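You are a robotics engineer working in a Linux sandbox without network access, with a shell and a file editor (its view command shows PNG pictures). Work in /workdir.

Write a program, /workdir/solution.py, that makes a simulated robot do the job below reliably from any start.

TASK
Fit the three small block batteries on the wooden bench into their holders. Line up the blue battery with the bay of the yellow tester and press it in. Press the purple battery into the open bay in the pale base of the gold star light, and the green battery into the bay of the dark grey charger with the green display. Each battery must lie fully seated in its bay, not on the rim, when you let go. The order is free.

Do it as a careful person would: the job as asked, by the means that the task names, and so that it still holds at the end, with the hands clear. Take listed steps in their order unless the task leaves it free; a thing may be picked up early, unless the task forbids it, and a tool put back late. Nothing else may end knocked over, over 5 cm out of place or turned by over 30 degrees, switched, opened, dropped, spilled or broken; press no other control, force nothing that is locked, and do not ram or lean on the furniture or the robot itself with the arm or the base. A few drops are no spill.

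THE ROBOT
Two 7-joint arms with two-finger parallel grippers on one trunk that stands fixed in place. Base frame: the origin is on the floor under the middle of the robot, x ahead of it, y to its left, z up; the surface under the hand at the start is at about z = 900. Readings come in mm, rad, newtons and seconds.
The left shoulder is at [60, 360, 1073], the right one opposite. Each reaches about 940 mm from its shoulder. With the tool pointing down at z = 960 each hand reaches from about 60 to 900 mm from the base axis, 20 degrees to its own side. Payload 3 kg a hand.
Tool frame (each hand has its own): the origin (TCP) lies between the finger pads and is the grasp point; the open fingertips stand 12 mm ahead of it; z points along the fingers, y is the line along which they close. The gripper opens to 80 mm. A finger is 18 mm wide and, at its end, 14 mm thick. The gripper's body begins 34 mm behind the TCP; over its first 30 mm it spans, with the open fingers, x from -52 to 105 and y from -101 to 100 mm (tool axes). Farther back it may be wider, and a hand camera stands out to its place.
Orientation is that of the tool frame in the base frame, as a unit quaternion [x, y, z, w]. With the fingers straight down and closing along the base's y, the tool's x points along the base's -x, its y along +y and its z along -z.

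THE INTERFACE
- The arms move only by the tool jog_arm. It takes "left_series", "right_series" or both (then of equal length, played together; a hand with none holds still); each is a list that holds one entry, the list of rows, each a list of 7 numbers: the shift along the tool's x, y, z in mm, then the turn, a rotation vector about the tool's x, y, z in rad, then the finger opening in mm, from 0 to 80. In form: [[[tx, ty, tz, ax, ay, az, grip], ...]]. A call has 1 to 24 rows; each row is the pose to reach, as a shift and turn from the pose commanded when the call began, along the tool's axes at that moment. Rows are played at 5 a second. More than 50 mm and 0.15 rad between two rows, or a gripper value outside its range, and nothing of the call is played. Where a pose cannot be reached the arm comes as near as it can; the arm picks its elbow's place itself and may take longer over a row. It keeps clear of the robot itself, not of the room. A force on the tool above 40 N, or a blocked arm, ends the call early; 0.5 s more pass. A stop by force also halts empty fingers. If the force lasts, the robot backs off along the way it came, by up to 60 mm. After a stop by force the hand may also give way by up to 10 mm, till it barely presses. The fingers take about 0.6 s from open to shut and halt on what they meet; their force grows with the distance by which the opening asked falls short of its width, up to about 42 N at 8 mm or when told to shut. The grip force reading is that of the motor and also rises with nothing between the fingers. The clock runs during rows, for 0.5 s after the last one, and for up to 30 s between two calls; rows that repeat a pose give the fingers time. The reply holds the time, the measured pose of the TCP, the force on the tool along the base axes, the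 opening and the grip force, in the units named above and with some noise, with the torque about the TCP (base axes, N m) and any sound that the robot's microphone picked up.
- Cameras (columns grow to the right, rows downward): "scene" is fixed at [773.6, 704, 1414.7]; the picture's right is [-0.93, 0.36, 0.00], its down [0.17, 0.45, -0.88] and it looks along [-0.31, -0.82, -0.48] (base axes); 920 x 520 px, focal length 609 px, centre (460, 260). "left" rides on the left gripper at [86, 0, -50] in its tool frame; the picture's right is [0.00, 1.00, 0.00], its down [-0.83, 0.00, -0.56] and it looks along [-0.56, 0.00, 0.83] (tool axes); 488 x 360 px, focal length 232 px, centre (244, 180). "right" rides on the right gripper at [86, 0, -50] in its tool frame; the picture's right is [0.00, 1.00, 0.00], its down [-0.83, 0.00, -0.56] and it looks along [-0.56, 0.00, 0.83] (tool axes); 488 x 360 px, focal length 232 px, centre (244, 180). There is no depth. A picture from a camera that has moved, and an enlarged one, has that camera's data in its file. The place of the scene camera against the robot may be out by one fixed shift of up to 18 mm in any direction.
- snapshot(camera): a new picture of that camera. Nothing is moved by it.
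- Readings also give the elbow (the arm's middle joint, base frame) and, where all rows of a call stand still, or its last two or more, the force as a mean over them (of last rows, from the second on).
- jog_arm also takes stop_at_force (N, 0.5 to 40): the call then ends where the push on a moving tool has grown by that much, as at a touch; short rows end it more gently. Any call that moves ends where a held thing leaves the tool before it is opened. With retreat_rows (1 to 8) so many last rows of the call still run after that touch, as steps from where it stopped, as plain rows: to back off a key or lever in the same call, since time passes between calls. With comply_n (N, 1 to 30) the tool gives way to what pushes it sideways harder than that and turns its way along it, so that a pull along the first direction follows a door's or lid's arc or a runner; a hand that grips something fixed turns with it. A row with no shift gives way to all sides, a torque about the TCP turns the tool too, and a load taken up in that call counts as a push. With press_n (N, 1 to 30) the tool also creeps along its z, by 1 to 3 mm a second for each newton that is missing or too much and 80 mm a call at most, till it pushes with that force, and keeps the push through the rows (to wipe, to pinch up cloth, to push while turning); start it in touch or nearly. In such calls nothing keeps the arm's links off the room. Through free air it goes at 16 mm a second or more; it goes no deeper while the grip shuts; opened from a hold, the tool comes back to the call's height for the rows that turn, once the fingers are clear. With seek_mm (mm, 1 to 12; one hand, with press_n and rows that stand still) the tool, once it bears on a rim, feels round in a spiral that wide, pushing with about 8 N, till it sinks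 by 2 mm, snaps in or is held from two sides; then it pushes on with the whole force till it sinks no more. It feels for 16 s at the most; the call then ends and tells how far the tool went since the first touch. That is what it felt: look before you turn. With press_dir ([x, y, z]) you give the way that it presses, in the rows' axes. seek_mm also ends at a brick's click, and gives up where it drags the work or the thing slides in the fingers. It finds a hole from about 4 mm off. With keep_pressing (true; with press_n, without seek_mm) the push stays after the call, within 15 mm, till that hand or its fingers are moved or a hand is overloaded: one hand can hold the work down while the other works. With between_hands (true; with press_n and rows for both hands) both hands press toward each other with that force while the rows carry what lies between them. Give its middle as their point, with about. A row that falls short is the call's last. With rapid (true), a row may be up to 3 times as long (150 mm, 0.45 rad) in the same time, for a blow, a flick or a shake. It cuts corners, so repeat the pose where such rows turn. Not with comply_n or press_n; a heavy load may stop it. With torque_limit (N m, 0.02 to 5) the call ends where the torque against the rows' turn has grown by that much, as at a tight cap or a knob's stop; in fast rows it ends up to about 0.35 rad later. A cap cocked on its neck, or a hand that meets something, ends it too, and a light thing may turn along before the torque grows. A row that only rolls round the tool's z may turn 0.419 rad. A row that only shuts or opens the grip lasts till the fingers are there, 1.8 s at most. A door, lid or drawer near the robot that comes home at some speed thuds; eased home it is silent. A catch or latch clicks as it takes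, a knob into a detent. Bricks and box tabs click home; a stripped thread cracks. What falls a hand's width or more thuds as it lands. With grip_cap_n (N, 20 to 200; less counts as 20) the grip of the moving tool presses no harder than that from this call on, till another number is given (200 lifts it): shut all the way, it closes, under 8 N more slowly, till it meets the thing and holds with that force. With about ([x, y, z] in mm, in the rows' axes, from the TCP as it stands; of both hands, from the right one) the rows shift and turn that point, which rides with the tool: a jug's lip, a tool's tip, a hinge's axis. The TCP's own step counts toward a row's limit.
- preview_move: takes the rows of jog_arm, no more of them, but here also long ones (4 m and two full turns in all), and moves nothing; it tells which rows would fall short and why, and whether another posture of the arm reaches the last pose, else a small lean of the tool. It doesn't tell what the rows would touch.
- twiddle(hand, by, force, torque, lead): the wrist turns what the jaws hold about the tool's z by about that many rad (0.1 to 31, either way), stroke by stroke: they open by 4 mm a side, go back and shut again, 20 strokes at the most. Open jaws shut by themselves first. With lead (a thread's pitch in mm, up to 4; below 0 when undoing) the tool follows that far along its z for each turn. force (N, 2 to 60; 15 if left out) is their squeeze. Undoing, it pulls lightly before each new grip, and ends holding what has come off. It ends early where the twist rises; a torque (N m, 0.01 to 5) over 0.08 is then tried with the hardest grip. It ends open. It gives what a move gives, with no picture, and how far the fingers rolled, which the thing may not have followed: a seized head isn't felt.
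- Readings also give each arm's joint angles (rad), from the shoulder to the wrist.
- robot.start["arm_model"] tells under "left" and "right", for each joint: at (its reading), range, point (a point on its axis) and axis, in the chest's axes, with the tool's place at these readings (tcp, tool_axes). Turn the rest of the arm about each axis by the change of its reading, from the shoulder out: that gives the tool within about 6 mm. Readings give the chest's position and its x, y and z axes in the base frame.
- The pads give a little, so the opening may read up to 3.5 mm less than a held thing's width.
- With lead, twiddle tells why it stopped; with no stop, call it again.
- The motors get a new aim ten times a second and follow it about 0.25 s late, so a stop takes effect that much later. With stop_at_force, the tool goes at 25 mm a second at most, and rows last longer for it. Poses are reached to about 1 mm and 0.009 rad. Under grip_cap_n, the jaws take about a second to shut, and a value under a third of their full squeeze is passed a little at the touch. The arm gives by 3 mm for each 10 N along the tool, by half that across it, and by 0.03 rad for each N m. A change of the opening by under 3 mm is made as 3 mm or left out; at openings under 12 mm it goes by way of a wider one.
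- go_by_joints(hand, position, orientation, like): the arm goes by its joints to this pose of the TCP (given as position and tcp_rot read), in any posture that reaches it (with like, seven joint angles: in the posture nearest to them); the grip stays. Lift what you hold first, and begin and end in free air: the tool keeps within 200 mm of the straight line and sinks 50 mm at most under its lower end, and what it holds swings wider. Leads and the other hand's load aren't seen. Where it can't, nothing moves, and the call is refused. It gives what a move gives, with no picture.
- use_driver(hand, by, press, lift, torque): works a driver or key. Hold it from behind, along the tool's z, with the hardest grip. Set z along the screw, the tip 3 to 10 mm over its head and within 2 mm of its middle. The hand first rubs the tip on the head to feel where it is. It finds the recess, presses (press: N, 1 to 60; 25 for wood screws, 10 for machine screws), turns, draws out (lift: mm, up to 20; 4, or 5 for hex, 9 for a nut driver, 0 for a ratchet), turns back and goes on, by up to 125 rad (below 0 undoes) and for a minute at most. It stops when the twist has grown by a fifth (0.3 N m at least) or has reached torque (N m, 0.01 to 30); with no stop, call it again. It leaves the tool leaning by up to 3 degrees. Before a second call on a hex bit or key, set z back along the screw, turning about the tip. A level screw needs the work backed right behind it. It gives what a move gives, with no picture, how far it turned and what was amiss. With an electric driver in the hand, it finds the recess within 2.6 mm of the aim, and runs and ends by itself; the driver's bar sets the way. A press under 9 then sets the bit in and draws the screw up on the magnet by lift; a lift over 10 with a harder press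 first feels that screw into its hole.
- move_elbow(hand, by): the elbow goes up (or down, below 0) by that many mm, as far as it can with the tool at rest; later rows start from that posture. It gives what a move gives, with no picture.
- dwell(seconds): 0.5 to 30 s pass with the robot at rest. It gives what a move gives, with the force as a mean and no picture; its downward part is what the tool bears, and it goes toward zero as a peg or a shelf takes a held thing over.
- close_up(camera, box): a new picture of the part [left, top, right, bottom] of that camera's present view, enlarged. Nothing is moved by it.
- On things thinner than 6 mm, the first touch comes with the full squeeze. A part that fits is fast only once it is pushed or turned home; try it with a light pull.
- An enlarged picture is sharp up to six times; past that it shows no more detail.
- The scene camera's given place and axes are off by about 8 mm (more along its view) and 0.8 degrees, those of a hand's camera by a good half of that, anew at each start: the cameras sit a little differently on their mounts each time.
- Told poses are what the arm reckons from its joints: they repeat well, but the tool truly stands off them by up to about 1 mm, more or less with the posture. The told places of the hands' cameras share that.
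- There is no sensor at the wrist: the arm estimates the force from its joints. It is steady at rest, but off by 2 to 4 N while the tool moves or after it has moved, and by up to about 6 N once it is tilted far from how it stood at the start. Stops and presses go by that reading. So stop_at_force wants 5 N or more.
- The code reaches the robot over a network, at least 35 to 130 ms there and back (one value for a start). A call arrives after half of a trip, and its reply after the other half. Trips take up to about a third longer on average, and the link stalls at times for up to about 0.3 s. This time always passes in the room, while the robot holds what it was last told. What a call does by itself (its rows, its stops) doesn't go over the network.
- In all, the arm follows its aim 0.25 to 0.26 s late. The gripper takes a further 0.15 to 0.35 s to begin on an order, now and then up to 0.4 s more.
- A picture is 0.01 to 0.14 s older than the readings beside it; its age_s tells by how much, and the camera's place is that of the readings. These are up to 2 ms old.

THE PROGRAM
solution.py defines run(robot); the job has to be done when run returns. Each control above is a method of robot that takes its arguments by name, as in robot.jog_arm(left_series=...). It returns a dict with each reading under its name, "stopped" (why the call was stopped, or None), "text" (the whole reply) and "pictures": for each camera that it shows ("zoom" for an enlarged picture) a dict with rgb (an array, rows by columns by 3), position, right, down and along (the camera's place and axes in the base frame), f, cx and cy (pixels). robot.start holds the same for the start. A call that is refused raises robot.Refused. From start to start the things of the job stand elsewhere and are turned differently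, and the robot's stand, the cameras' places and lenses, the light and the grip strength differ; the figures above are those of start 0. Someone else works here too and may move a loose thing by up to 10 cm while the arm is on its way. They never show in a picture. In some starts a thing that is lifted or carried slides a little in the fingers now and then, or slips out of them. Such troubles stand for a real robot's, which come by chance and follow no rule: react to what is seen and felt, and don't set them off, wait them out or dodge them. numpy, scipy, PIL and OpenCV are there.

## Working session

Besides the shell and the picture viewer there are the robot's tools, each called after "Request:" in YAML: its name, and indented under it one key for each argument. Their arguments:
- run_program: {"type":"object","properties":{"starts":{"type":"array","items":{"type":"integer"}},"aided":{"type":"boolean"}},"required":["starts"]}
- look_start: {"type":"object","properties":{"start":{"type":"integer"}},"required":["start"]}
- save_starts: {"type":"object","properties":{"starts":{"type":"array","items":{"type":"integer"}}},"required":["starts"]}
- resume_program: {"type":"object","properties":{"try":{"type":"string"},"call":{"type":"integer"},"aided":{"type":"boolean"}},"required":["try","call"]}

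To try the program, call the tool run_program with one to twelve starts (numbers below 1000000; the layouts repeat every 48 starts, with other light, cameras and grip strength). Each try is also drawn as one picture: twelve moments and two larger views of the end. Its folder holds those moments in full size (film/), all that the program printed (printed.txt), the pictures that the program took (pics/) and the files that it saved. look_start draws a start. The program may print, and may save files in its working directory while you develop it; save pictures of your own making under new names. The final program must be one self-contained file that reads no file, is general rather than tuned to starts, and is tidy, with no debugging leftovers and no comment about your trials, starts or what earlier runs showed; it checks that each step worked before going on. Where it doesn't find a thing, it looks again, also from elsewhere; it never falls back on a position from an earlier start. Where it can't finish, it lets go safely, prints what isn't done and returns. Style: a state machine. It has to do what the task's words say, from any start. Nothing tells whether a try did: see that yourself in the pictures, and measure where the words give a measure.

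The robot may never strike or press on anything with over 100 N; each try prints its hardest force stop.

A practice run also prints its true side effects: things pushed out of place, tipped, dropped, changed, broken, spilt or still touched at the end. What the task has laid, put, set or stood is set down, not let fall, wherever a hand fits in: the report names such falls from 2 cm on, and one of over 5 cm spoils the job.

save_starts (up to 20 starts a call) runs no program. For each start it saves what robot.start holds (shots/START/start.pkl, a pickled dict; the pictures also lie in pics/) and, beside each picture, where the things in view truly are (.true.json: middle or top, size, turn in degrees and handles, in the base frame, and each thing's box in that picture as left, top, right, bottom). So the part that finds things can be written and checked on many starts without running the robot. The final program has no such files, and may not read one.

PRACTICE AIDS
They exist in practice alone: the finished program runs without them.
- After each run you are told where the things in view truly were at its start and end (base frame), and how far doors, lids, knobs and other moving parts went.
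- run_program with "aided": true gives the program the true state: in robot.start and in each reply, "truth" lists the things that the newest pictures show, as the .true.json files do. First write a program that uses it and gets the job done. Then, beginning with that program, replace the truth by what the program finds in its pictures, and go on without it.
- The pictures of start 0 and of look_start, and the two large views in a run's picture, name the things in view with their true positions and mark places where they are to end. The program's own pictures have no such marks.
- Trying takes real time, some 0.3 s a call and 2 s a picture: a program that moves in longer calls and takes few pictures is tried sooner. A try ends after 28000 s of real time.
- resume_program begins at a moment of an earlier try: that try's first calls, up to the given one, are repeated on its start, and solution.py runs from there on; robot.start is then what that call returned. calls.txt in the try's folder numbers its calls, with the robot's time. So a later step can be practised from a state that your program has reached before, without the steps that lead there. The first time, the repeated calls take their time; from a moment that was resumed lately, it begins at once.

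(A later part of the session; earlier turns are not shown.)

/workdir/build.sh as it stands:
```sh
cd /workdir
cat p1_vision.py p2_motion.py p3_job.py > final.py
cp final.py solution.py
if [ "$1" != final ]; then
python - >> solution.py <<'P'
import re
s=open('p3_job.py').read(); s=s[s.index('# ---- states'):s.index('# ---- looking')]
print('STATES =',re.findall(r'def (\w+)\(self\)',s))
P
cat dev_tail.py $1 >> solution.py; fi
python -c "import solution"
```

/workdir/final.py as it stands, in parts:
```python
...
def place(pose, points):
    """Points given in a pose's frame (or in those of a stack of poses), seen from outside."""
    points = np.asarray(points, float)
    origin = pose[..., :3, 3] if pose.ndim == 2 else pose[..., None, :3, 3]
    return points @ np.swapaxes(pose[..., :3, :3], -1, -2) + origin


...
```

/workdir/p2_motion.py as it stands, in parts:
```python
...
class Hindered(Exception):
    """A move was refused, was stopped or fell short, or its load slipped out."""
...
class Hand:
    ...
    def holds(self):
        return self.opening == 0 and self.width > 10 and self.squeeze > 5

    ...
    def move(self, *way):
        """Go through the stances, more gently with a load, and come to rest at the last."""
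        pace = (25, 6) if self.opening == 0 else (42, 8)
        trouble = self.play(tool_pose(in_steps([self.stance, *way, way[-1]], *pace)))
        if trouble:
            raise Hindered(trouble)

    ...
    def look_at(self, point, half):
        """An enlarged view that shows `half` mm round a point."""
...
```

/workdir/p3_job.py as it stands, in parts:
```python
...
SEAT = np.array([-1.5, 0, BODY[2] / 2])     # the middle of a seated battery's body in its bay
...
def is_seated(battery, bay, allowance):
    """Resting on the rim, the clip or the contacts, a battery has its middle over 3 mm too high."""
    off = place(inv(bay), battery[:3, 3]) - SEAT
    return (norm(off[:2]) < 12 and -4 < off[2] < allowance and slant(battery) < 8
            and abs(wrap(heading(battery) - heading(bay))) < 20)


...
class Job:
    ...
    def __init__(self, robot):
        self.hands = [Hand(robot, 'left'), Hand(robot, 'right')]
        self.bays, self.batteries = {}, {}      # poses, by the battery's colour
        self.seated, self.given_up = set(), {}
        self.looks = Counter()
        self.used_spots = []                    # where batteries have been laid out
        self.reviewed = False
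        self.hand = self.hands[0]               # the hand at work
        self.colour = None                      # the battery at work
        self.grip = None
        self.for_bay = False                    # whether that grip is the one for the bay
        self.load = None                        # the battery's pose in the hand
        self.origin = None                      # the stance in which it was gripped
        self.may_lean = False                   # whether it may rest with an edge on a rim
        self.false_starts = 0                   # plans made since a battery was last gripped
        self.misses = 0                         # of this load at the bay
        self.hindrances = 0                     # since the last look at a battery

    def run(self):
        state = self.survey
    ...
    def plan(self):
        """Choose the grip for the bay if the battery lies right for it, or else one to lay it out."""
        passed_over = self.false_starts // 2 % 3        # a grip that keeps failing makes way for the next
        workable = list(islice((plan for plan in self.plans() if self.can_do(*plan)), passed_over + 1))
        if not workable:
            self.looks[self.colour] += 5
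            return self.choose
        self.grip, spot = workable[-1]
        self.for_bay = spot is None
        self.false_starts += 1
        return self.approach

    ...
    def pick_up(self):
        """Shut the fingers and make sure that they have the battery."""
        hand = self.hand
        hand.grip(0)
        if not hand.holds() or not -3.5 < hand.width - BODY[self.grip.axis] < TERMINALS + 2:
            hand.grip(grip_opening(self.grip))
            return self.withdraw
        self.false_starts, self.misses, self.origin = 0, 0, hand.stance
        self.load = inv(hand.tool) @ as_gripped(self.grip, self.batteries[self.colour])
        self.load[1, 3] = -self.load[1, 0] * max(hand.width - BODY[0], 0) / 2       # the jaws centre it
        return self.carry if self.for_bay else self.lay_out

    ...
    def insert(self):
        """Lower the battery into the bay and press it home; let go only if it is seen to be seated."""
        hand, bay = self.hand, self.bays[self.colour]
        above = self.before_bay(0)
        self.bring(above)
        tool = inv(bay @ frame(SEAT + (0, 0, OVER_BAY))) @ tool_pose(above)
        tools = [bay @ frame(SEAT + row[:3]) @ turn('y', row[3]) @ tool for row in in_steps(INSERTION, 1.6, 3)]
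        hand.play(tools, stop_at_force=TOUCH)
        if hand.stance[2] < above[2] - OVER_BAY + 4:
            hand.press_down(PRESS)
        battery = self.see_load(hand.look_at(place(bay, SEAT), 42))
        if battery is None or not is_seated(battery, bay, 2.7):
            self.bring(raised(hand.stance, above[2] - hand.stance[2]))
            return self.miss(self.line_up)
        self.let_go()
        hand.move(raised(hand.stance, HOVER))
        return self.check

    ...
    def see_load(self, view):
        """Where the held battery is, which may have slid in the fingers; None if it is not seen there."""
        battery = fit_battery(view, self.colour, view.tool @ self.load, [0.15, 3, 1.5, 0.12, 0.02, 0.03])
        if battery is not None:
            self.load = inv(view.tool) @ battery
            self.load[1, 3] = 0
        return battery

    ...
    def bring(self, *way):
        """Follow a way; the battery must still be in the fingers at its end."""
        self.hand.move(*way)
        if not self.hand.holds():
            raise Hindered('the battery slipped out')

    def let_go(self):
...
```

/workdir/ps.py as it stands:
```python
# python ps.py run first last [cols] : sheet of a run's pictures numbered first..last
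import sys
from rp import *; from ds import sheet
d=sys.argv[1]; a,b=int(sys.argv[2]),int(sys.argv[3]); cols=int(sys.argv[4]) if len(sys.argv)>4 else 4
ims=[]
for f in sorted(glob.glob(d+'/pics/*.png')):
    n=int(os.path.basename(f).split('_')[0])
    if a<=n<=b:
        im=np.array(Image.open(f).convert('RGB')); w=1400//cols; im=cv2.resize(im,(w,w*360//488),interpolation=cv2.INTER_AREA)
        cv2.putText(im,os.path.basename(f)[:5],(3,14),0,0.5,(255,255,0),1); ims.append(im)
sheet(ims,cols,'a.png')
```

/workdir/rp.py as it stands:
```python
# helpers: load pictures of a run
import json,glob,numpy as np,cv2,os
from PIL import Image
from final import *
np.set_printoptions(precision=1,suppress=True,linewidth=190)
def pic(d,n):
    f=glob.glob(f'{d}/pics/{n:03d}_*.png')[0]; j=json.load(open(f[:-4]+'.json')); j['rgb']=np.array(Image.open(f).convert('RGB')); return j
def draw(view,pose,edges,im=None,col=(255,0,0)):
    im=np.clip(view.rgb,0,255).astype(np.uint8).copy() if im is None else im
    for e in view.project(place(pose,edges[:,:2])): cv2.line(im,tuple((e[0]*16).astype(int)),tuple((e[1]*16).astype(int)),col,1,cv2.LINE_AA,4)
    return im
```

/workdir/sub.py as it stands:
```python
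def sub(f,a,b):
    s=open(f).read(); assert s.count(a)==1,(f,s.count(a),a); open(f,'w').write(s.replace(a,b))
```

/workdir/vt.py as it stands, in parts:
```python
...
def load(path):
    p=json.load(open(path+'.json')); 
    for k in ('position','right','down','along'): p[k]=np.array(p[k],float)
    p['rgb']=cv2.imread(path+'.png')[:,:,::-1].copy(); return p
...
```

```bash
cd /workdir; sh build.sh final; python sm.py 'runs/029_*' 1100; n=$(grep -n "XX drop green" runs/029_start302/log.txt | tail -1 | cut -d: -f1); sed -n "$n,+30p" runs/029_start302/log.txt | cut -c1-250
```

```text
029_start26 SURVEY |BLUE LAY L P A G C (stop) REC w L L P A G C REC w L PRESS P A G lay set w L P A bat? w L L P A G C line ins (stop) <('stopped in row 4 (left hand): the held th> REC w L PRESS P A G lay set w FIT |GREEN LAY L P A G C REC w L LAY LAY L P A G C REC w L PRESS P A G lay (stop) <('stopped in row 6 (right hand): the held t> REC w L bay? P A G w L PRESS |PURPLE LAY L P A G C REC w L P A G C REC w L PRESS P A G lay set w FIT |rev fin u1
029_start300 SURVEY |BLUE L P A G C REC w L P A G C (stop) <('stopped in row 8 (left hand): the held th> REC w L L P A G lay (stop) <('stopped in row 11 (left hand): the held t> REC w L P A G C REC w L PRESS |GREEN LAY L P A bat? w L L P A G lay (stop) <('stopped in row 6 (left hand): the held th> REC w L L P A G C REC w L P A G C REC w L PRESS P A G lay set w FIT |PURPLE L P A G lay (stop) <('stopped in row 15 (right hand): the held > REC w L L P A G C REC w L P A G lay (stop) <('stopped in row 9 (right hand): the held t> REC w L { LAY }* L P A G C REC w L bay? PRESS P A G lay set w FIT |rev fin u1
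029_start302 SURVEY |BLUE L P A bat? w L LAY L P A G C REC w L P A G C REC w L PRESS P A G lay set w FIT |GREEN L P A G C pv <NoWay()> REC lay pv <NoWay()> REC lay pv <NoWay()> REC set w L P A G C pv <NoWay()> REC lay pv <NoWay()> REC lay pv <NoWay()> REC set w L P A G C pv <NoWay()> REC lay pv <NoWay()> REC lay pv <NoWay()> REC set w L P A G C pv <NoWay()> REC lay pv <NoWay()> REC lay pv <NoWay()> REC set w L P A G C pv <NoWay()> REC lay pv <NoWay()> REC lay pv <NoWay()> REC set w L P A G C pv <NoWay()> REC lay pv <NoWay()> REC lay pv <NoWay()> REC set w L P A G C pv <NoWay()> REC lay pv <NoWay()> REC lay pv <NoWay()> REC set w L P A G C pv <NoWay()> REC lay pv <NoWay()> REC lay pv <NoWay()> REC set w L P A G C pv <NoWay()> REC lay pv <NoWay()> REC lay pv <NoWay()> REC set w L P A G C pv <NoWay()> REC lay pv <NoWay()> REC lay pv <NoWay()> REC set w L P A G C pv <NoWay()> REC lay pv <NoWay()> REC lay pv <NoWay()> REC set w L P A G C pv <NoWay()> REC lay pv <NoWay()> REC lay pv <NoWay()> REC set w L P A G C pv <NoWay()> REC lay pv <NoWay()> REC lay pv <NoWay()> REC set w L P A G C pv <NoWay()> REC
029_start303 SURVEY bay? |BLUE LAY L P A bat? w L L P A G C (stop) <('stopped in row 7 (left hand): the held th> REC w L LAY L P A G C (stop) REC w L L P A G C REC w L PRESS P A G lay set w FIT |GREEN L P A G lay (stop) <('stopped in row 14 (right hand): the held > REC w L L P A G C REC w L bat? P A G lay set w L P A G C REC w L PRESS |PURPLE L P A G lay (stop) <('stopped in row 11 (right hand): the held > REC w L L P A G C (stop) <('stopped in row 9 (right hand): the held t> REC w L P A G C REC w L P A G C REC w L P A G lay (stop) <('stopped in row 10 (right hand): the held > REC w L P A G C line ins bat? line ins bat? line ins chk |rev fin u1
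XX drop green 23.7158901736703
== recover green right [757.  -56.4 990.5  -0.4  42. ] [ 2.7 -0.9 -2.   1.7 -1.7  0.8 -1.7]
== withdraw green right [757.  -56.4 990.5  -0.4  42. ] [ 2.7 -0.9 -2.   1.7 -1.7  0.8 -1.7]
== locate green right [ 757.   -56.4 1020.5   -0.4   42. ] [ 2.7 -0.8 -2.   1.7 -1.6  0.9 -1.8]
   lies [756.4 -56.3 971.7] yaw -90.1 sl 0.0 [ 0. -0.  1.] 
== choose green right [ 757.   -56.4 1020.5   -0.4   42. ] [ 2.7 -0.8 -2.   1.7 -1.6  0.9 -1.8]
== locate purple right [ 757.   -56.4 1020.5   -0.4   42. ] [ 2.7 -0.8 -2.   1.7 -1.6  0.9 -1.8]
   bat [ 679.5 -477.8  909.9] yaw 71.1 sl 0.2 h 133.9 
   lies [ 679.5 -477.8  909.9] yaw 71.1 sl 0.2 [ 0. -0.  1.] 
== plan purple right [ 616.7 -463.6 1050.   -10.6   20.1] [ 1.4 -1.  -1.4  2.2 -1.2  1.1 -2.4]
   grip right (0, 1, 0, 3, 7, 0, 0) for_bay False cpu 0.6
== approach purple right [ 450. -380. 1190. -180.    0.] [ 0.6 -0.6 -0.5  2.3 -0.3  1.4  0.2]
   bat [ 678.5 -479.1  908.1] yaw 71.4 sl 0.2 h 34.8 
== pick_up purple right [ 679.1 -477.2  915.  -198.6    0. ] [ 0.4  0.5 -0.7  1.9  0.4  0.9 -0.1]
   width 47.6 28.6
== lay_out purple right [ 679.1 -477.2  915.  -198.6    0. ] [ 0.4  0.5 -0.7  1.9  0.4  0.9 -0.1]
== set_down purple right [ 678.8 -344.3  927.2   -0.1    0. ] [ 0.1  0.4 -0.1  1.9  0.1  0.8 -3.1]
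== withdraw purple right [ 678.8 -344.3  914.1   -0.1    0. ] [ 0.1  0.4 -0.1  1.9  0.1  0.8 -3.1]
== locate purple right [ 678.8 -344.3  944.1   -0.1    0. ] [ 0.1  0.4 -0.1  1.9  0.   0.9 -3.1]
   bat [ 680.  -340.   910.1] yaw 89.5 sl 0.1 h 133.9 
   lies [ 680.  -340.   910.1] yaw -90.5 sl 0.1 [0. 0. 1.] 
== plan purple right [ 615.6 -342.5 1050.2    1.4   19.9] [ 0.1 -0.1 -0.1  2.4 -0.   0.5 -3.1]
   grip right (0, 1, 42, 11.9, 7, 0, 0) for_bay True cpu 0.0
== approach purple right [ 615.6 -342.5 1050.2    1.4   19.9] [ 0.1 -0.1 -0.1  2.4 -0.   0.5 -3.1]
   bat [ 680.2 -340.4  908.8] yaw -90.3 sl 0.2 h 43.3 
   bat [ 679.6 -340.4  908.2] yaw -90.3 sl 0.0 h 12.1 
== pick_up purple right [ 680.4 -339.9  927.     0.    42.2] [ 0.3  0.4 -0.3  2.4 -0.2 -0.3 -2.8]
   width 43.0 29.5
== carry purple right [ 680.4 -339.9  927.     0.    42.2] [ 0.3  0.4 -0.3  2.4 -0.2 -0.3 -2.8]
   bay [ 793.1 -343.6  923.6] yaw -90.1 sl 0.0 
XX drop purple 15.087258472249768
```

```bash
cd /workdir; n=$(grep -n "== locate green" runs/029_start302/log.txt | head -1 | cut -d: -f1); sed -n "$n,+50p" runs/029_start302/log.txt | cut -c1-270 | uniq | awk '!(/PREVIEW/ && ++k>5)'; grep -c "== pick_up green" runs/029_start302/log.txt; grep "== pick_up green" runs/029_start302/log.txt | cut -c1-120 | awk 'NR%4==1'
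```

```text
== locate green left [772.3 153.3 993.4  -0.2  42.1] [ 0.4  0.5 -0.2  1.8 -0.8  0.1 -2.2]
   bat [ 627.2 -219.9  908.7] yaw 113.2 sl 0.5 h 134.9 
   lies [ 627.2 -219.9  908.7] yaw -66.8 sl 0.5 [0. 0. 1.] 
== plan green right [ 565.8 -234.7 1049.8   14.    20.1] [ 0.9 -0.3 -0.7  2.5 -0.3  0.5 -2.9]
   grip right (0, 1, 42, 11.9, 7, 0, 0) for_bay True cpu 0.0
== approach green right [ 565.8 -234.7 1049.8   14.    20.1] [ 0.9 -0.3 -0.7  2.5 -0.3  0.5 -2.9]
   bat [ 627.1 -220.   908.3] yaw -66.6 sl 0.4 h 41.5 
   bat [ 627.  -220.1  908.3] yaw -66.7 sl 0.4 h 12.4 
   bat [ 627.  -220.1  908.2] yaw -66.7 sl 0.2 h 12.0 
== pick_up green right [ 627.1 -220.4  927.    23.2   42.4] [ 2.7 -0.4 -2.4  2.5  0.1 -0.4 -3.6]
   width 43.0 29.1
== carry green right [ 627.1 -220.4  927.    23.2   42.4] [ 2.7 -0.4 -2.4  2.5  0.1 -0.3 -3.6]
   PREVIEW right hand would fall short: row 3, 4, 5 (row 3: joint 1, 7 at its end (1 is at the shoulder); short by 141.0 mm and 0.349 rad; another posture of the arm reaches the last pose)
   PREVIEW right hand would fall short: row 4, 5, 6, 7 (row 4: joint 1, 7 at its end (1 is at the shoulder); short by 1.0 mm and 0.262 rad; another posture of the arm reaches the last pose)
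   PREVIEW right hand would fall short: row 3, 4, 5, 6, 7 (row 3: joint 1, 7 at its end (1 is at the shoulder); short by 117.0 mm and 0.0 rad; another posture of the arm reaches the last pose)
   PREVIEW right hand would fall short: row 3, 4, 5 (row 3: joint 1, 7 at its end (1 is at the shoulder); short by 140.0 mm and 0.349 rad; another posture of the arm reaches the last pose)
   HINDERED NoWay()
== recover green right [ 627.1 -220.4  927.    23.2   42.4] [ 2.7 -0.4 -2.4  2.5  0.1 -0.3 -3.6]
== lay_out green right [ 627.1 -220.4  927.    23.2   42.4] [ 2.7 -0.4 -2.4  2.5  0.1 -0.3 -3.6]
   PREVIEW right hand would fall short: row 3, 4, 5 (row 3: joint 1, 7 at its end (1 is at the shoulder); short by 138.0 mm and 0.349 rad; another posture of the arm reaches the last pose)
30
== pick_up green right [ 627.1 -220.4  927.    23.2   42.4] [ 2.7 -0.4 -2.4  2.5  0.1 -0.4 -3.6]
== pick_up green right [ 628.9 -222.2  926.6   23.9   41.9] [ 2.8 -0.3 -2.6  2.5 -0.1 -0.3 -3.3]
== pick_up green right [ 629.8 -224.8  927.2   24.1   41.8] [ 2.8 -0.3 -2.6  2.5 -0.1 -0.3 -3.4]
== pick_up green right [ 630.3 -222.9  926.8   26.5   42.1] [ 2.7 -0.3 -2.6  2.5 -0.3 -0.3 -3.3]
== pick_up green right [ 630.4 -221.5  926.8   28.3   42. ] [ 2.6 -0.4 -2.5  2.5 -0.2 -0.3 -3.4]
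== pick_up green right [ 629.6 -221.1  927.2   28.4   42. ] [ 2.6 -0.4 -2.5  2.5 -0.2 -0.3 -3.4]
== pick_up green right [ 629.5 -218.6  927.2   28.6   42.3] [ 2.6 -0.4 -2.4  2.5 -0.2 -0.3 -3.4]
== pick_up green right [ 632.2 -221.7  927.4   28.6   42.2] [ 2.6 -0.4 -2.5  2.5 -0.3 -0.3 -3.3]
```

```bash
cd /workdir; cat > t30.py <<'P'
import glob,re,numpy as np
np.set_printoptions(precision=1,suppress=True,linewidth=200)
rows=[]
for f in sorted(glob.glob('runs/0[12]*/log.txt')):
    L=[l for l in open(f) if l.startswith('==')]
    seen=set()
    for i,l in enumerate(L):
        w=l.split()
        if w[1]!='pick_up': continue
        g=re.findall(r'\[([^\]]*)\]',l)
        if len(g)<2: continue
        st,q=np.array(g[0].split(),float),np.array(g[1].split(),float)
        o=1 if w[3]=='left' else -1; d=st[:2]-(60,360*o); b=np.degrees(np.arctan2(d[1],d[0]))
        key=(w[3],*np.round(st[:2]/15),round(st[4]))
        if key in seen: continue
        seen.add(key)
        rows.append((np.hypot(*d),st[4],((st[3]-b+180)%360-180)*o,b*o,*q))
R=np.array(rows); T=R[(R[:,1]>38)&(abs(R[:,2])<80)]
for a in range(480,800,20):
    s=T[(T[:,0]>=a)&(T[:,0]<a+20)]
    if len(s): print(a,len(s),'twisted',(abs(s[:,6])>1.1).sum(),'flipped',(abs(s[:,4])>2).sum(),'q5',(abs(s[:,8])>1.5).sum(),'q6min',s[:,9].min())
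print(T[abs(T[:,4])>1.5])
U=R[~((R[:,1]>38)&(abs(R[:,2])<80))]; print(len(U)); print(U[abs(U[:,4])>1.5])
P
python t30.py
```

```text
480 2 twisted 2 flipped 0 q5 0 q6min -0.5
500 1 twisted 0 flipped 0 q5 0 q6min 0.8
540 1 twisted 1 flipped 1 q5 0 q6min -0.4
560 13 twisted 4 flipped 1 q5 9 q6min -0.4
580 25 twisted 5 flipped 3 q5 16 q6min -0.4
600 22 twisted 4 flipped 0 q5 12 q6min -0.4
620 23 twisted 1 flipped 0 q5 12 q6min -0.4
640 16 twisted 1 flipped 0 q5 5 q6min -0.3
660 40 twisted 2 flipped 0 q5 11 q6min -0.3
680 21 twisted 2 flipped 0 q5 1 q6min -0.2
700 14 twisted 0 flipped 0 q5 0 q6min -0.1
720 6 twisted 0 flipped 0 q5 0 q6min 0.0
740 12 twisted 1 flipped 1 q5 1 q6min -0.1
760 7 twisted 0 flipped 0 q5 0 q6min 0.0
780 7 twisted 1 flipped 1 q5 1 q6min 0.1
[[578.2  42.1  21.9 -21.6  -1.7  -0.5   2.1   2.5  -0.1  -0.3  -2.4]
 [683.4  42.   27.7 -27.6  -1.8  -0.7   2.3   2.1  -0.   -0.   -2.4]
 [679.9  42.2  27.4 -28.4  -1.8  -0.6   2.3   2.1  -0.1  -0.   -2.4]
 [682.   42.2  28.1 -27.7  -1.8  -0.7   2.3   2.1  -0.   -0.   -2.4]
 [580.9  42.1  21.9 -21.7  -1.7  -0.5   2.1   2.5   0.   -0.3  -2.5]
 [615.5  41.8  24.2 -24.3  -1.7  -0.5   2.1   2.3  -0.5  -0.2  -2.1]
 [591.6  42.   13.2 -13.1   2.3  -0.5  -2.1   2.2  -2.    0.4  -1.3]
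 [544.6  42.1   7.   -7.   -2.1  -0.4   2.1   2.6  -0.5  -0.4  -2.4]
 [668.2  41.7   5.3  -5.5   2.   -1.2  -1.8   2.1  -2.    0.8  -1.9]
 [747.8  41.8   4.3  -5.3   2.2  -1.2  -1.8   1.8  -1.9   0.8  -2.1]
 [784.7  42.    6.2  -4.7   2.3  -1.2  -1.9   1.6  -1.8   0.7  -2.1]
 [578.5  42.1  -3.7   3.6   1.7  -0.8  -1.9   2.3  -2.1   0.4  -1.8]
 [596.9  42.   13.3 -10.7  -2.1  -0.4   2.3   2.4  -0.3  -0.3  -2.5]
 [578.6  45.   22.4 -21.3   2.2  -0.7  -1.8   2.3  -2.    0.8  -1.3]
 [497.1  42.   35.6   5.4  -1.7  -0.6   1.6   2.7  -0.4  -0.1  -1.8]
 [568.   42.    2.5  -1.6   1.8  -0.6  -1.9   2.3  -2.1   0.4  -1.5]
 [584.   42.4  -9.4 -13.8   2.7  -0.4  -2.4   2.5   0.1  -0.4  -3.6]]
221
[[ 560.4    0.  -167.6  -28.8    1.8    1.2   -1.5    2.1    1.3    1.3   -0.5]
 [ 585.5    0.  -133.6  -35.    -1.6   -0.6    2.1    2.1    0.6    0.9    0.4]
 [ 649.6    0.  -121.9  -29.2   -1.6   -1.3    1.7    1.7    1.3    1.4    0.4]
 [ 663.6    0.  -150.2  -27.9   -1.8   -1.     2.     1.7    0.9    1.2    0. ]
 [ 615.2    0.   -93.7  -23.9   -1.6   -1.1    1.7    1.9    1.2    1.3    0.8]
 [ 558.7    0.     7.4  -11.5    2.1   -1.2   -1.6    2.1   -1.3    1.3   -2.3]
 [ 566.9    0.   -90.8   -1.3   -1.9   -1.2    1.6    2.1    1.2    1.3    0.8]
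 [ 602.5  -25.  -170.8   -9.9   -1.9   -0.6    2.1    2.2    1.1    0.3   -0.6]
 [ 642.6    0.  -156.8  -24.3   -1.9   -0.7    2.2    1.8    0.7    1.    -0. ]
 [ 622.3  -25.  -174.2   -6.2   -2.2   -0.5    2.4    2.2    0.8    0.3   -0.5]
 [ 776.9  -25.  -157.6  -24.2   -1.9   -1.2    1.9    1.5    1.2    0.9   -0.1]
 [ 682.9    0.  -151.8  -28.3   -1.8   -0.9    2.1    1.6    0.9    1.1    0. ]]
```

```bash
cd /workdir; python - <<'P'
from sub import sub
sub('p3_job.py', """        self.false_starts, self.misses, self.origin = 0, 0, hand.stance
""", """        self.misses, self.origin = 0, hand.stance
""")
sub('p3_job.py', """        self.hand.move(*way)
        if not self.hand.holds():
            raise Hindered('the battery slipped out')
""", """        self.false_starts = 0
        self.hand.move(*way)
        if not self.hand.holds():
            raise Hindered('the battery slipped out')
""")
sub('p3_job.py', "# plans made since a battery was last gripped", "# plans made since a battery was last carried")
sub('p3_job.py', "passed_over = self.false_starts // 2 % 3 ", "passed_over = self.false_starts // 2 % 6 ")
P
sh build.sh; grep -n "PRESS\|press " runs/029_start303/log.txt | head -3; n=$(grep -n "== insert purple" runs/029_start303/log.txt | head -1 | cut -d: -f1); sed -n "$((n-3)),+24p" runs/029_start303/log.txt | cut -c1-130 | sed 's/\] \[.*//'
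```

```text
100:   press [850.4, 253.6, 972.0] [-3.1, 0.9, 11.1] 12.0
125:   press [854.0, 250.8, 958.4] [-2.8, 1.5, 11.9] 43.2
196:   press [830.2, 42.3, 966.1] [-1.6, 0.7, 12.2] 12.0
   bat [ 807.4 -243.1  944.8] yaw -90.0 sl 1.5 h 12.7 
   bay [ 841.9 -243.1  921.5] yaw -90.1 sl 0.0 
   bat [ 807.3 -240.7  945.5] yaw -90.0 sl 1.2 h 12.8 
== insert purple right [ 807.8 -240.8  965.1    0.3   42.2
   press [844.3, -243.7, 948.9
   bat None  guess [ 842.9 -243.   928.8] yaw -90.2 sl 1.3
== line_up purple right [ 843.5 -243.   965.3    0.1   42. 
   bay [ 841.9 -243.8  921.5] yaw -89.9 sl 0.0 
   bat [ 807.4 -242.2  942.2] yaw -90.1 sl 1.1 h 12.6 
== insert purple right [ 808.1 -242.2  961.6    0.1   41.7
   press [843.7, -244.6, 948.8
   bat None  guess [ 842.2 -243.9  928.9] yaw -89.6 sl 0.7
== line_up purple right [ 843.6 -244.3  962.     0.5   42.1
   bay [ 841.6 -244.9  921.5] yaw -89.7 sl 0.0 
   bat [ 806.8 -242.   943.1] yaw -89.7 sl 1.4 h 14.9 
   bay [ 841.7 -245.   921.8] yaw -89.6 sl 0.0 
   bat [ 807.7 -243.3  945.4] yaw -89.8 sl 1.6 h 15.4 
== insert purple right [ 807.9 -243.3  967.5    0.1   42.3
   press [843.4, -246.0, 951.2
   bat [ 841.7 -245.3  928.3] yaw -89.3 sl 1.5 h 15.6 
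   seated True [ 1.8 -0.  -1.8]
== check purple right [ 843.4 -245.3  976.3    0.5   42.1
   bat [ 841.6 -245.3  929.3] yaw -89.4 sl 1.8 h 47.1 
   seated True [ 1.8 -0.1 -0.8]
== choose purple right [ 810.3 -245.   983.1    0.6   42.1
```

Request:
run_program:
  starts: [302,304,305,306,307,308]

```text
start 302: the program ran to its end; ended at 410 s after 352 calls; force stops 0; side effects: none; picture: runs/030_start302/film.png
truly, at the start (base frame, mm): rechargeable battery middle [648.0, 254.0, 908.0], turned 8.0 degrees; battery tester bay top [803.0, 150.0, 930.0], turned -90.0 degrees; rechargeable battery middle [679.0, -477.0, 908.0], turned 71.0 degrees; star light battery bay top [793.0, -345.0, 922.0], turned -90.0 degrees; rechargeable battery middle [627.0, -223.0, 908.0], turned -67.0 degrees; battery charger bay top [780.0, -60.0, 932.0], turned -90.0 degrees; battery tester test key middle [712.0, 150.0, 931.0], slid to -0.0 (shut 0.0, open 2.0); battery tester middle [758.0, 150.0, 921.0], turned -90.0 degrees; star marquee light middle [828.0, -380.0, 1075.0], turned -90.0 degrees; star light battery lid middle [831.0, -345.0, 954.0], turned to 85.0 degrees (shut 0.0, open 85.0); star marquee light power switch middle [783.0, -440.0, 923.0], slid to -0.0 (shut 0.0, open 2.0); battery charger middle [760.0, -60.0, 922.0], turned -90.0 degrees; bubble machine power switch middle [888.0, 410.0, 1103.0], slid to -0.0 (shut 0.0, open 2.0); hire bench second drawer middle [651.0, -193.0, 797.0], slid to 0.0 (shut 0.0, open 320.0); bubble wand wheel middle [823.0, 470.0, 1060.0], turned to 0.0 degrees (shut 0.0, open 360.0)
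truly, at the end (base frame, mm): rechargeable battery middle [804.0, 148.0, 939.0], turned -91.0 degrees; battery tester bay top [803.0, 148.0, 930.0], turned -91.0 degrees; rechargeable battery middle [793.0, -347.0, 931.0], turned -90.0 degrees; star light battery bay top [793.0, -346.0, 922.0], turned -90.0 degrees; rechargeable battery middle [781.0, -62.0, 941.0], turned -90.0 degrees; battery charger bay top [781.0, -61.0, 932.0], turned -91.0 degrees; bubble mix beaker middle [568.0, 550.0, 970.0], turned 180.0 degrees; bubble wand wheel middle [823.0, 470.0, 1060.0], turned to 0.0 degrees (shut 0.0, open 360.0); bubble feed cup middle [793.0, 470.0, 951.0], turned -180.0 degrees; star marquee light power switch middle [784.0, -441.0, 923.0], slid to -0.0 (shut 0.0, open 2.0); battery tester test key middle [713.0, 150.0, 931.0], slid to -0.0 (shut 0.0, open 2.0); hire bench first drawer middle [651.0, 342.0, 797.0], slid to 0.0 (shut 0.0, open 320.0); star marquee light middle [828.0, -381.0, 1075.0], turned -90.0 degrees; bubble machine power switch middle [888.0, 410.0, 1103.0], slid to -0.0 (shut 0.0, open 2.0); star light battery lid middle [831.0, -346.0, 954.0], turned to 85.0 degrees (shut 0.0, open 85.0)
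truly, parts that move: battery tester test key slides from 0 (shut) to 2 (open) mm: -0 at the start, -0 to -0 on the way, -0 at the end; star light battery lid turns from 0 (shut) to 85 (open) degrees: 85 at the start, 85 to 85 on the way, 85 at the end; star marquee light power switch slides from 0 (shut) to 2 (open) mm: -0 at the start, -0 to -0 on the way, -0 at the end; bubble machine power switch slides from 0 (shut) to 2 (open) mm: -0 at the start, -0 to -0 on the way, -0 at the end; hire bench second drawer slides from 0 (shut) to 320 (open) mm: 0 at the start, 0 to 0 on the way, 0 at the end; bubble wand wheel turns from 0 (shut) to 360 (open) degrees: 0 at the start, 0 to 0 on the way, 0 at the end; hire bench first drawer slides from 0 (shut) to 320 (open) mm: 0 at the start, 0 to 0 on the way, 0 at the end

start 304: the program ran to its end; ended at 402 s after 202 calls; force stops 0; side effects: none; picture: runs/030_start304/film.png
truly, at the start (base frame, mm): rechargeable battery middle [549.0, 425.0, 908.0], turned 92.0 degrees; battery tester bay top [853.0, 250.0, 930.0], turned -90.0 degrees; rechargeable battery middle [859.0, -96.0, 908.0], turned -26.0 degrees; star light battery bay top [843.0, -245.0, 922.0], turned -90.0 degrees; rechargeable battery middle [553.0, 108.0, 908.0], turned -1.0 degrees; battery charger bay top [830.0, 40.0, 932.0], turned -90.0 degrees; battery tester test key middle [762.0, 250.0, 931.0], slid to -0.0 (shut 0.0, open 2.0); battery tester middle [808.0, 250.0, 921.0], turned -90.0 degrees; bubble wand wheel middle [873.0, 570.0, 1060.0], turned to 0.0 degrees (shut 0.0, open 360.0); bubble machine power switch middle [938.0, 510.0, 1103.0], slid to -0.0 (shut 0.0, open 2.0); star marquee light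 middle [878.0, -280.0, 1075.0], turned -90.0 degrees; bubble mix beaker middle [618.0, 650.0, 970.0], turned 180.0 degrees; star light battery lid middle [880.0, -245.0, 954.0], turned to 85.0 degrees (shut 0.0, open 85.0); hire bench first drawer middle [701.0, 442.0, 797.0], slid to 0.0 (shut 0.0, open 320.0); bubble feed cup middle [843.0, 570.0, 951.0], turned 180.0 degrees; battery charger middle [810.0, 40.0, 922.0], turned -90.0 degrees
truly, at the end (base frame, mm): rechargeable battery middle [854.0, 247.0, 939.0], turned -91.0 degrees; battery tester bay top [854.0, 247.0, 930.0], turned -91.0 degrees; rechargeable battery middle [844.0, -246.0, 931.0], turned -90.0 degrees; star light battery bay top [843.0, -246.0, 922.0], turned -90.0 degrees; rechargeable battery middle [831.0, 38.0, 941.0], turned -90.0 degrees; battery charger bay top [831.0, 38.0, 932.0], turned -91.0 degrees; bubble mix beaker middle [618.0, 650.0, 970.0], turned 180.0 degrees; battery tester test key middle [763.0, 249.0, 931.0], slid to -0.0 (shut 0.0, open 2.0)
truly, parts that move: battery tester test key slides from 0 (shut) to 2 (open) mm: -0 at the start, -0 to -0 on the way, -0 at the end; bubble wand wheel turns from 0 (shut) to 360 (open) degrees: 0 at the start, 0 to 0 on the way, 0 at the end; bubble machine power switch slides from 0 (shut) to 2 (open) mm: -0 at the start, -0 to -0 on the way, -0 at the end; star light battery lid turns from 0 (shut) to 85 (open) degrees: 85 at the start, 85 to 85 on the way, 85 at the end; hire bench first drawer slides from 0 (shut) to 320 (open) mm: 0 at the start, 0 to 0 on the way, 0 at the end; hire bench second drawer slides from 0 (shut) to 320 (open) mm: 0 at the start, 0 to 0 on the way, 0 at the end; star marquee light power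 switch slides from 0 (shut) to 2 (open) mm: -0 at the start, -0 to -0 on the way, -0 at the end; mirror ball globe turns from 0 (shut) to 360 (open) degrees: -0 at the start, -0 to -0 on the way, -0 at the end

start 305: the program ran to its end; ended at 315 s after 173 calls; force stops 0; side effects: none; picture: runs/030_start305/film.png
truly, at the start (base frame, mm): rechargeable battery middle [581.0, -27.0, 908.0], turned -71.0 degrees; battery tester bay top [853.0, 200.0, 930.0], turned -90.0 degrees; rechargeable battery middle [612.0, -249.0, 908.0], turned 4.0 degrees; star light battery bay top [843.0, -295.0, 922.0], turned -90.0 degrees; rechargeable battery middle [594.0, -123.0, 908.0], turned -178.0 degrees; battery charger bay top [830.0, -10.0, 932.0], turned -90.0 degrees; star marquee light middle [878.0, -330.0, 1075.0], turned -90.0 degrees; battery tester test key middle [762.0, 200.0, 931.0], slid to -0.0 (shut 0.0, open 2.0); star light battery lid middle [881.0, -295.0, 954.0], turned to 85.0 degrees (shut 0.0, open 85.0); star marquee light power switch middle [833.0, -390.0, 923.0], slid to -0.0 (shut 0.0, open 2.0); battery tester middle [808.0, 200.0, 921.0], turned -90.0 degrees
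truly, at the end (base frame, mm): rechargeable battery middle [854.0, 198.0, 939.0], turned -90.0 degrees; battery tester bay top [853.0, 198.0, 930.0], turned -91.0 degrees; rechargeable battery middle [843.0, -296.0, 931.0], turned -90.0 degrees; star light battery bay top [843.0, -295.0, 922.0], turned -90.0 degrees; rechargeable battery middle [830.0, -11.0, 941.0], turned -90.0 degrees; battery charger bay top [831.0, -11.0, 932.0], turned -91.0 degrees; battery tester test key middle [762.0, 200.0, 931.0], slid to -0.0 (shut 0.0, open 2.0)
truly, parts that move: battery tester test key slides from 0 (shut) to 2 (open) mm: -0 at the start, -0 to -0 on the way, -0 at the end; star light battery lid turns from 0 (shut) to 85 (open) degrees: 85 at the start, 85 to 85 on the way, 85 at the end; star marquee light power switch slides from 0 (shut) to 2 (open) mm: -0 at the start, -0 to -0 on the way, -0 at the end; bubble wand wheel turns from 0 (shut) to 360 (open) degrees: 0 at the start, 0 to 0 on the way, 0 at the end; hire bench first drawer slides from 0 (shut) to 320 (open) mm: 0 at the start, 0 to 0 on the way, 0 at the end; hire bench second drawer slides from 0 (shut) to 320 (open) mm: 0 at the start, 0 to 0 on the way, 0 at the end

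start 306: the program ran to its end; ended at 394 s after 226 calls; force stops 0; side effects: none; picture: runs/030_start306/film.png
truly, at the start (base frame, mm): rechargeable battery middle [731.0, 91.0, 908.0], turned -36.0 degrees; battery tester bay top [853.0, 200.0, 930.0], turned -90.0 degrees; rechargeable battery middle [728.0, -391.0, 908.0], turned -156.0 degrees; star light battery bay top [843.0, -295.0, 922.0], turned -90.0 degrees; rechargeable battery middle [667.0, -61.0, 908.0], turned 48.0 degrees; battery charger bay top [830.0, -10.0, 932.0], turned -90.0 degrees; battery tester test key middle [762.0, 200.0, 931.0], slid to -0.0 (shut 0.0, open 2.0); battery tester middle [808.0, 200.0, 921.0], turned -90.0 degrees; battery charger middle [810.0, -10.0, 922.0], turned -90.0 degrees; bubble machine power switch middle [938.0, 460.0, 1103.0], slid to -0.0 (shut 0.0, open 2.0); hire bench first drawer middle [701.0, 392.0, 797.0], slid to 0.0 (shut 0.0, open 320.0); bubble wand wheel middle [873.0, 520.0, 1060.0], turned to 0.0 degrees (shut 0.0, open 360.0); star marquee light power switch middle [833.0, -390.0, 923.0], slid to -0.0 (shut 0.0, open 2.0); star marquee light middle [878.0, -330.0, 1075.0], turned -90.0 degrees; star light battery lid middle [881.0, -295.0, 954.0], turned to 85.0 degrees (shut 0.0, open 85.0); bubble feed cup middle [843.0, 520.0, 951.0], turned -180.0 degrees
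truly, at the end (base frame, mm): rechargeable battery middle [855.0, 196.0, 939.0], turned -92.0 degrees; battery tester bay top [854.0, 196.0, 930.0], turned -92.0 degrees; rechargeable battery middle [843.0, -297.0, 931.0], turned -90.0 degrees; star light battery bay top [843.0, -296.0, 922.0], turned -90.0 degrees; rechargeable battery middle [831.0, -12.0, 941.0], turned -90.0 degrees; battery charger bay top [831.0, -12.0, 932.0], turned -91.0 degrees; bubble mix beaker middle [618.0, 600.0, 970.0], turned 180.0 degrees; battery tester test key middle [763.0, 199.0, 931.0], slid to -0.0 (shut 0.0, open 2.0)
truly, parts that move: battery tester test key slides from 0 (shut) to 2 (open) mm: -0 at the start, -0 to -0 on the way, -0 at the end; bubble machine power switch slides from 0 (shut) to 2 (open) mm: -0 at the start, -0 to -0 on the way, -0 at the end; hire bench first drawer slides from 0 (shut) to 320 (open) mm: 0 at the start, 0 to 0 on the way, 0 at the end; bubble wand wheel turns from 0 (shut) to 360 (open) degrees: 0 at the start, 0 to 0 on the way, 0 at the end; star marquee light power switch slides from 0 (shut) to 2 (open) mm: -0 at the start, -0 to -0 on the way, -0 at the end; star light battery lid turns from 0 (shut) to 85 (open) degrees: 85 at the start, 85 to 85 on the way, 85 at the end; hire bench second drawer slides from 0 (shut) to 320 (open) mm: 0 at the start, 0 to 0 on the way, 0 at the end

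start 307: the program ran to its end; ended at 407 s after 201 calls; force stops 0; side effects: none; picture: runs/030_start307/film.png
truly, at the start (base frame, mm): rechargeable battery middle [682.0, -17.0, 908.0], turned -162.0 degrees; battery tester bay top [853.0, 200.0, 930.0], turned -90.0 degrees; rechargeable battery middle [540.0, -301.0, 908.0], turned 87.0 degrees; star light battery bay top [843.0, -295.0, 922.0], turned -90.0 degrees; rechargeable battery middle [569.0, 111.0, 908.0], turned 174.0 degrees; battery charger bay top [830.0, -10.0, 932.0], turned -90.0 degrees; battery tester test key middle [762.0, 200.0, 931.0], slid to -0.0 (shut 0.0, open 2.0); star marquee light middle [878.0, -330.0, 1075.0], turned -90.0 degrees; star marquee light power switch middle [833.0, -390.0, 923.0], slid to -0.0 (shut 0.0, open 2.0); battery tester middle [808.0, 200.0, 921.0], turned -90.0 degrees; star light battery lid middle [881.0, -295.0, 954.0], turned to 85.0 degrees (shut 0.0, open 85.0); bubble machine power switch middle [938.0, 460.0, 1103.0], slid to -0.0 (shut 0.0, open 2.0); battery charger middle [810.0, -10.0, 922.0], turned -90.0 degrees
truly, at the end (base frame, mm): rechargeable battery middle [853.0, 198.0, 939.0], turned -90.0 degrees; battery tester bay top [853.0, 199.0, 930.0], turned -91.0 degrees; rechargeable battery middle [843.0, -296.0, 931.0], turned -90.0 degrees; star light battery bay top [843.0, -295.0, 922.0], turned -90.0 degrees; rechargeable battery middle [831.0, -11.0, 941.0], turned -90.0 degrees; battery charger bay top [830.0, -10.0, 932.0], turned -90.0 degrees; bubble mix beaker middle [618.0, 600.0, 970.0], turned 180.0 degrees; battery tester test key middle [762.0, 200.0, 931.0], slid to -0.0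 (shut 0.0, open 2.0)
truly, parts that move: battery tester test key slides from 0 (shut) to 2 (open) mm: -0 at the start, -0 to -0 on the way, -0 at the end; star marquee light power switch slides from 0 (shut) to 2 (open) mm: -0 at the start, -0 to -0 on the way, -0 at the end; star light battery lid turns from 0 (shut) to 85 (open) degrees: 85 at the start, 85 to 85 on the way, 85 at the end; bubble machine power switch slides from 0 (shut) to 2 (open) mm: -0 at the start, -0 to -0 on the way, -0 at the end; bubble wand wheel turns from 0 (shut) to 360 (open) degrees: 0 at the start, 0 to 0 on the way, 0 at the end; hire bench first drawer slides from 0 (shut) to 320 (open) mm: 0 at the start, 0 to 0 on the way, 0 at the end; hire bench second drawer slides from 0 (shut) to 320 (open) mm: 0 at the start, 0 to 0 on the way, 0 at the end

start 308: the program ran to its end; ended at 387 s after 228 calls; force stops 0; side effects: none; picture: runs/030_start308/film.png
truly, at the start (base frame, mm): rechargeable battery middle [628.0, 204.0, 908.0], turned -96.0 degrees; battery tester bay top [903.0, 200.0, 930.0], turned -90.0 degrees; rechargeable battery middle [664.0, -119.0, 908.0], turned 15.0 degrees; star light battery bay top [893.0, -295.0, 922.0], turned -90.0 degrees; rechargeable battery middle [698.0, 40.0, 908.0], turned -38.0 degrees; battery charger bay top [880.0, -10.0, 932.0], turned -90.0 degrees; battery tester test key middle [812.0, 200.0, 931.0], slid to -0.0 (shut 0.0, open 2.0); star marquee light middle [928.0, -330.0, 1075.0], turned -90.0 degrees; star light battery lid middle [930.0, -295.0, 954.0], turned to 85.0 degrees (shut 0.0, open 85.0); bubble mix beaker middle [668.0, 600.0, 970.0], turned 180.0 degrees; star marquee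 light power switch middle [883.0, -390.0, 923.0], slid to -0.0 (shut 0.0, open 2.0); battery tester middle [858.0, 200.0, 921.0], turned -90.0 degrees; bubble wand wheel middle [923.0, 520.0, 1060.0], turned to 0.0 degrees (shut 0.0, open 360.0); bubble machine power switch middle [988.0, 460.0, 1103.0], slid to -0.0 (shut 0.0, open 2.0)
truly, at the end (base frame, mm): rechargeable battery middle [904.0, 199.0, 939.0], turned -90.0 degrees; battery tester bay top [903.0, 199.0, 930.0], turned -90.0 degrees; rechargeable battery middle [894.0, -297.0, 931.0], turned -90.0 degrees; star light battery bay top [893.0, -297.0, 922.0], turned -90.0 degrees; rechargeable battery middle [880.0, -12.0, 941.0], turned -90.0 degrees; battery charger bay top [881.0, -12.0, 932.0], turned -91.0 degrees
truly, parts that move: battery tester test key slides from 0 (shut) to 2 (open) mm: -0 at the start, -0 to -0 on the way, -0 at the end; star light battery lid turns from 0 (shut) to 85 (open) degrees: 85 at the start, 85 to 85 on the way, 85 at the end; star marquee light power switch slides from 0 (shut) to 2 (open) mm: -0 at the start, -0 to -0 on the way, -0 at the end; bubble wand wheel turns from 0 (shut) to 360 (open) degrees: 0 at the start, 0 to 0 on the way, 0 at the end; bubble machine power switch slides from 0 (shut) to 2 (open) mm: -0 at the start, -0 to -0 on the way, -0 at the end; hire bench first drawer slides from 0 (shut) to 320 (open) mm: 0 at the start, 0 to 0 on the way, 0 at the end; hire bench second drawer slides from 0 (shut) to 320 (open) mm: 0 at the start, 0 to 0 on the way, 0 at the end; mirror ball power switch slides from 0 (shut) to 2 (open) mm: -0 at the start, -0 to -0 on the way, -0 at the end
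```

```bash
cd /workdir; python sm.py 'runs/030_*' 420; ls runs/029_start303/pics | grep png | tail -14 | tr '\n' ' '; python ps.py runs/029_start303 $(ls runs/029_start303/pics | grep png | tail -11 | head -1 | cut -c1-3) $(ls runs/029_start303/pics | grep png | tail -4 | head -1 | cut -c1-3) 4; grep -h -B1 "bat None" runs/0[123]*/log.txt | grep -c "   press"; grep -h "^== insert" runs/0[123]*/log.txt | wc -l
```

```text
030_start302 SURVEY |BLUE LAY FIT |GREEN L P A G C pv <NoWay()> REC lay pv <NoWay()> REC lay pv <NoWay()> REC set w L P A G C pv <NoWay()> REC lay pv <NoWay()> REC lay pv <NoWay()> REC set w L P pv A G lay set w FIT |PURPLE LAY FIT |rev fin u0
030_start304 SURVEY |BLUE L P A bat? w L LAY FIT |GREEN LAY FIT |PURPLE LAY FIT |rev fin u2
030_start305 SURVEY |BLUE FIT |GREEN LAY L P A bat? w L FIT |PURPLE LAY FIT |rev fin u1
030_start306 SURVEY |BLUE L P A G lay (stop) <('stopped in row 9 (left hand): the held th> REC w L L P A G C (stop) <('stopped in row 6 (left hand): the held th> REC w L L P A G C line (stop) <('stopped in row 6 (left hand): the held th> REC w FIT |GREEN L P A G lay (stop) <('stopped in row 8 (right hand): the held t> REC w L P A G lay (stop) <('stopped in row 19 (right hand): the held > REC w FIT |PURPLE L P A G lay (stop) <('st
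030_start307 SURVEY |BLUE L P A bat? w L LAY FIT |GREEN LAY FIT |PURPLE LAY FIT |rev fin u1
030_start308 SURVEY |BLUE L P A bat? w L FIT |GREEN LAY FIT |PURPLE LAY L P A G C (stop) <('stopped in row 4 (right hand): the held t> REC w L P A G C line (stop) <('stopped in row 6 (right hand): the held t> REC w L P A G C (stop) <('stopped in row 7 (right hand): the held t> REC w L FIT |rev fin u1
446_zoom.png 449_zoom.png 453_zoom.png 455_zoom.png 457_zoom.png 462_zoom.png 465_zoom.png 470_zoom.png 474_zoom.png 476_zoom.png 481_zoom.png 485_zoom.png 491_left.png 495_left.png 2
150
```

View /workdir/v/a.png

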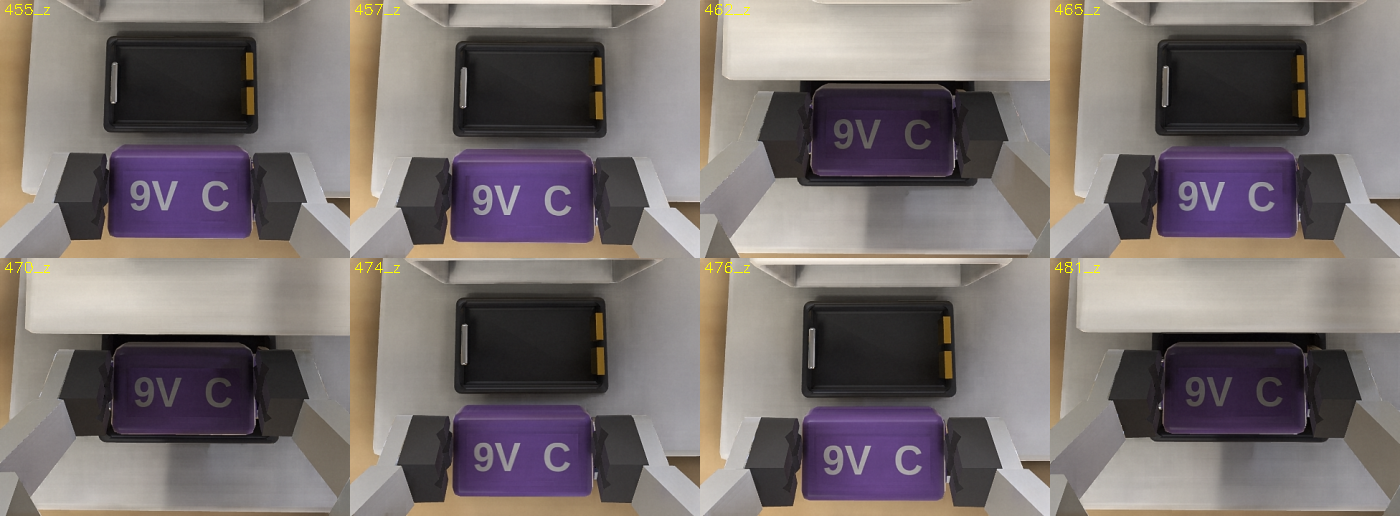

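```bash
cd /workdir; python - <<'P'
from sub import sub
sub('p3_job.py', """        battery = self.see_load(hand.look_at(place(bay, SEAT), 42))
        if battery is None or not is_seated(battery, bay, 2.7):
""", """        self.see_load(hand.look_at(place(bay, SEAT), 42))
        if not hand.holds() or not is_seated(hand.tool @ self.load, bay, 2.7):
""")
sub('p3_job.py', "and press it home; let go only if it is seen to be seated.", "and press it home; let go only if it is down on the floor.")
P
sh build.sh final; export OMP_NUM_THREADS=1 OPENBLAS_NUM_THREADS=1; time timeout 560 python t22.py
```

```text
1728 249
[853.0, 250.0] [909. -61.] [  56. -311.] -70 31
[853.0, 250.0] [ 890. -120.] [  37. -370.] -70 31
[853.0, 200.0] [903.  64.] [  50. -136.] -38 20
[853.0, 200.0] [775. 438.] [-78. 238.] -62 159
[853.0, 250.0] [ 930. -139.] [  77. -389.] -26 18
[853.0, 250.0] [943. -62.] [  90. -312.] -26 53
[903.0, 200.0] [956.  35.] [  53. -165.] 178 10
[903.0, 200.0] [973. 124.] [ 70. -76.] 178 14
[903.0, 200.0] [975.  63.] [  72. -137.] 178 29
[903.0, 200.0] [966. 106.] [ 63. -94.] 178 30
[903.0, 200.0] [966.  98.] [  63. -102.] 178 38
[853.0, 250.0] [918. 395.] [ 65. 145.] -26 72
[853.0, 250.0] [771. 486.] [-82. 236.] -157 164
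[853.0, 250.0] [955. -49.] [ 102. -299.] 69 65
[853.0, 250.0] [ 902. -129.] [  49. -379.] 69 26
[853.0, 250.0] [ 906. -143.] [  53. -393.] 69 12
[853.0, 250.0] [ 915. -132.] [  62. -382.] 69 23
[853.0, 250.0] [955. 137.] [ 102. -113.] 123 48
18 86 skewed 5
real	0m25.100s
user	0m45.436s
sys	0m2.367s
```

```bash
cd /workdir; python - <<'P'
import json,glob
seen={}
for f in sorted(glob.glob('shots/*/pics/*.true.json')):
    j=json.load(open(f)); th=j if isinstance(j,list) else j.get('things',j)
    t=[x for x in th if x['name']=='battery tester bay']
    if not t: continue
    t=t[0]['top']
    for x in th:
        if ('bubble' in x['name'] or 'mirror' in x['name']) :
            p=x.get('middle') or x.get('top'); k=(x['name'],round(p[0]-t[0]),round(p[1]-t[1]),p[2],str(x.get('size')))
            seen[k]=seen.get(k,0)+1
for k,v in sorted(seen.items()): print(k,v)
P
ls runs/030_start304/pics | head -8; python ps.py runs/030_start304 0 12 3
```

```text
000_left.json
000_left.png
000_right.json
000_right.png
000_scene.json
000_scene.png
006_left.json
006_left.pngTraceback (most recent call last):
  File "<stdin>", line 10, in <module>
TypeError: 'NoneType' object is not subscriptable
```

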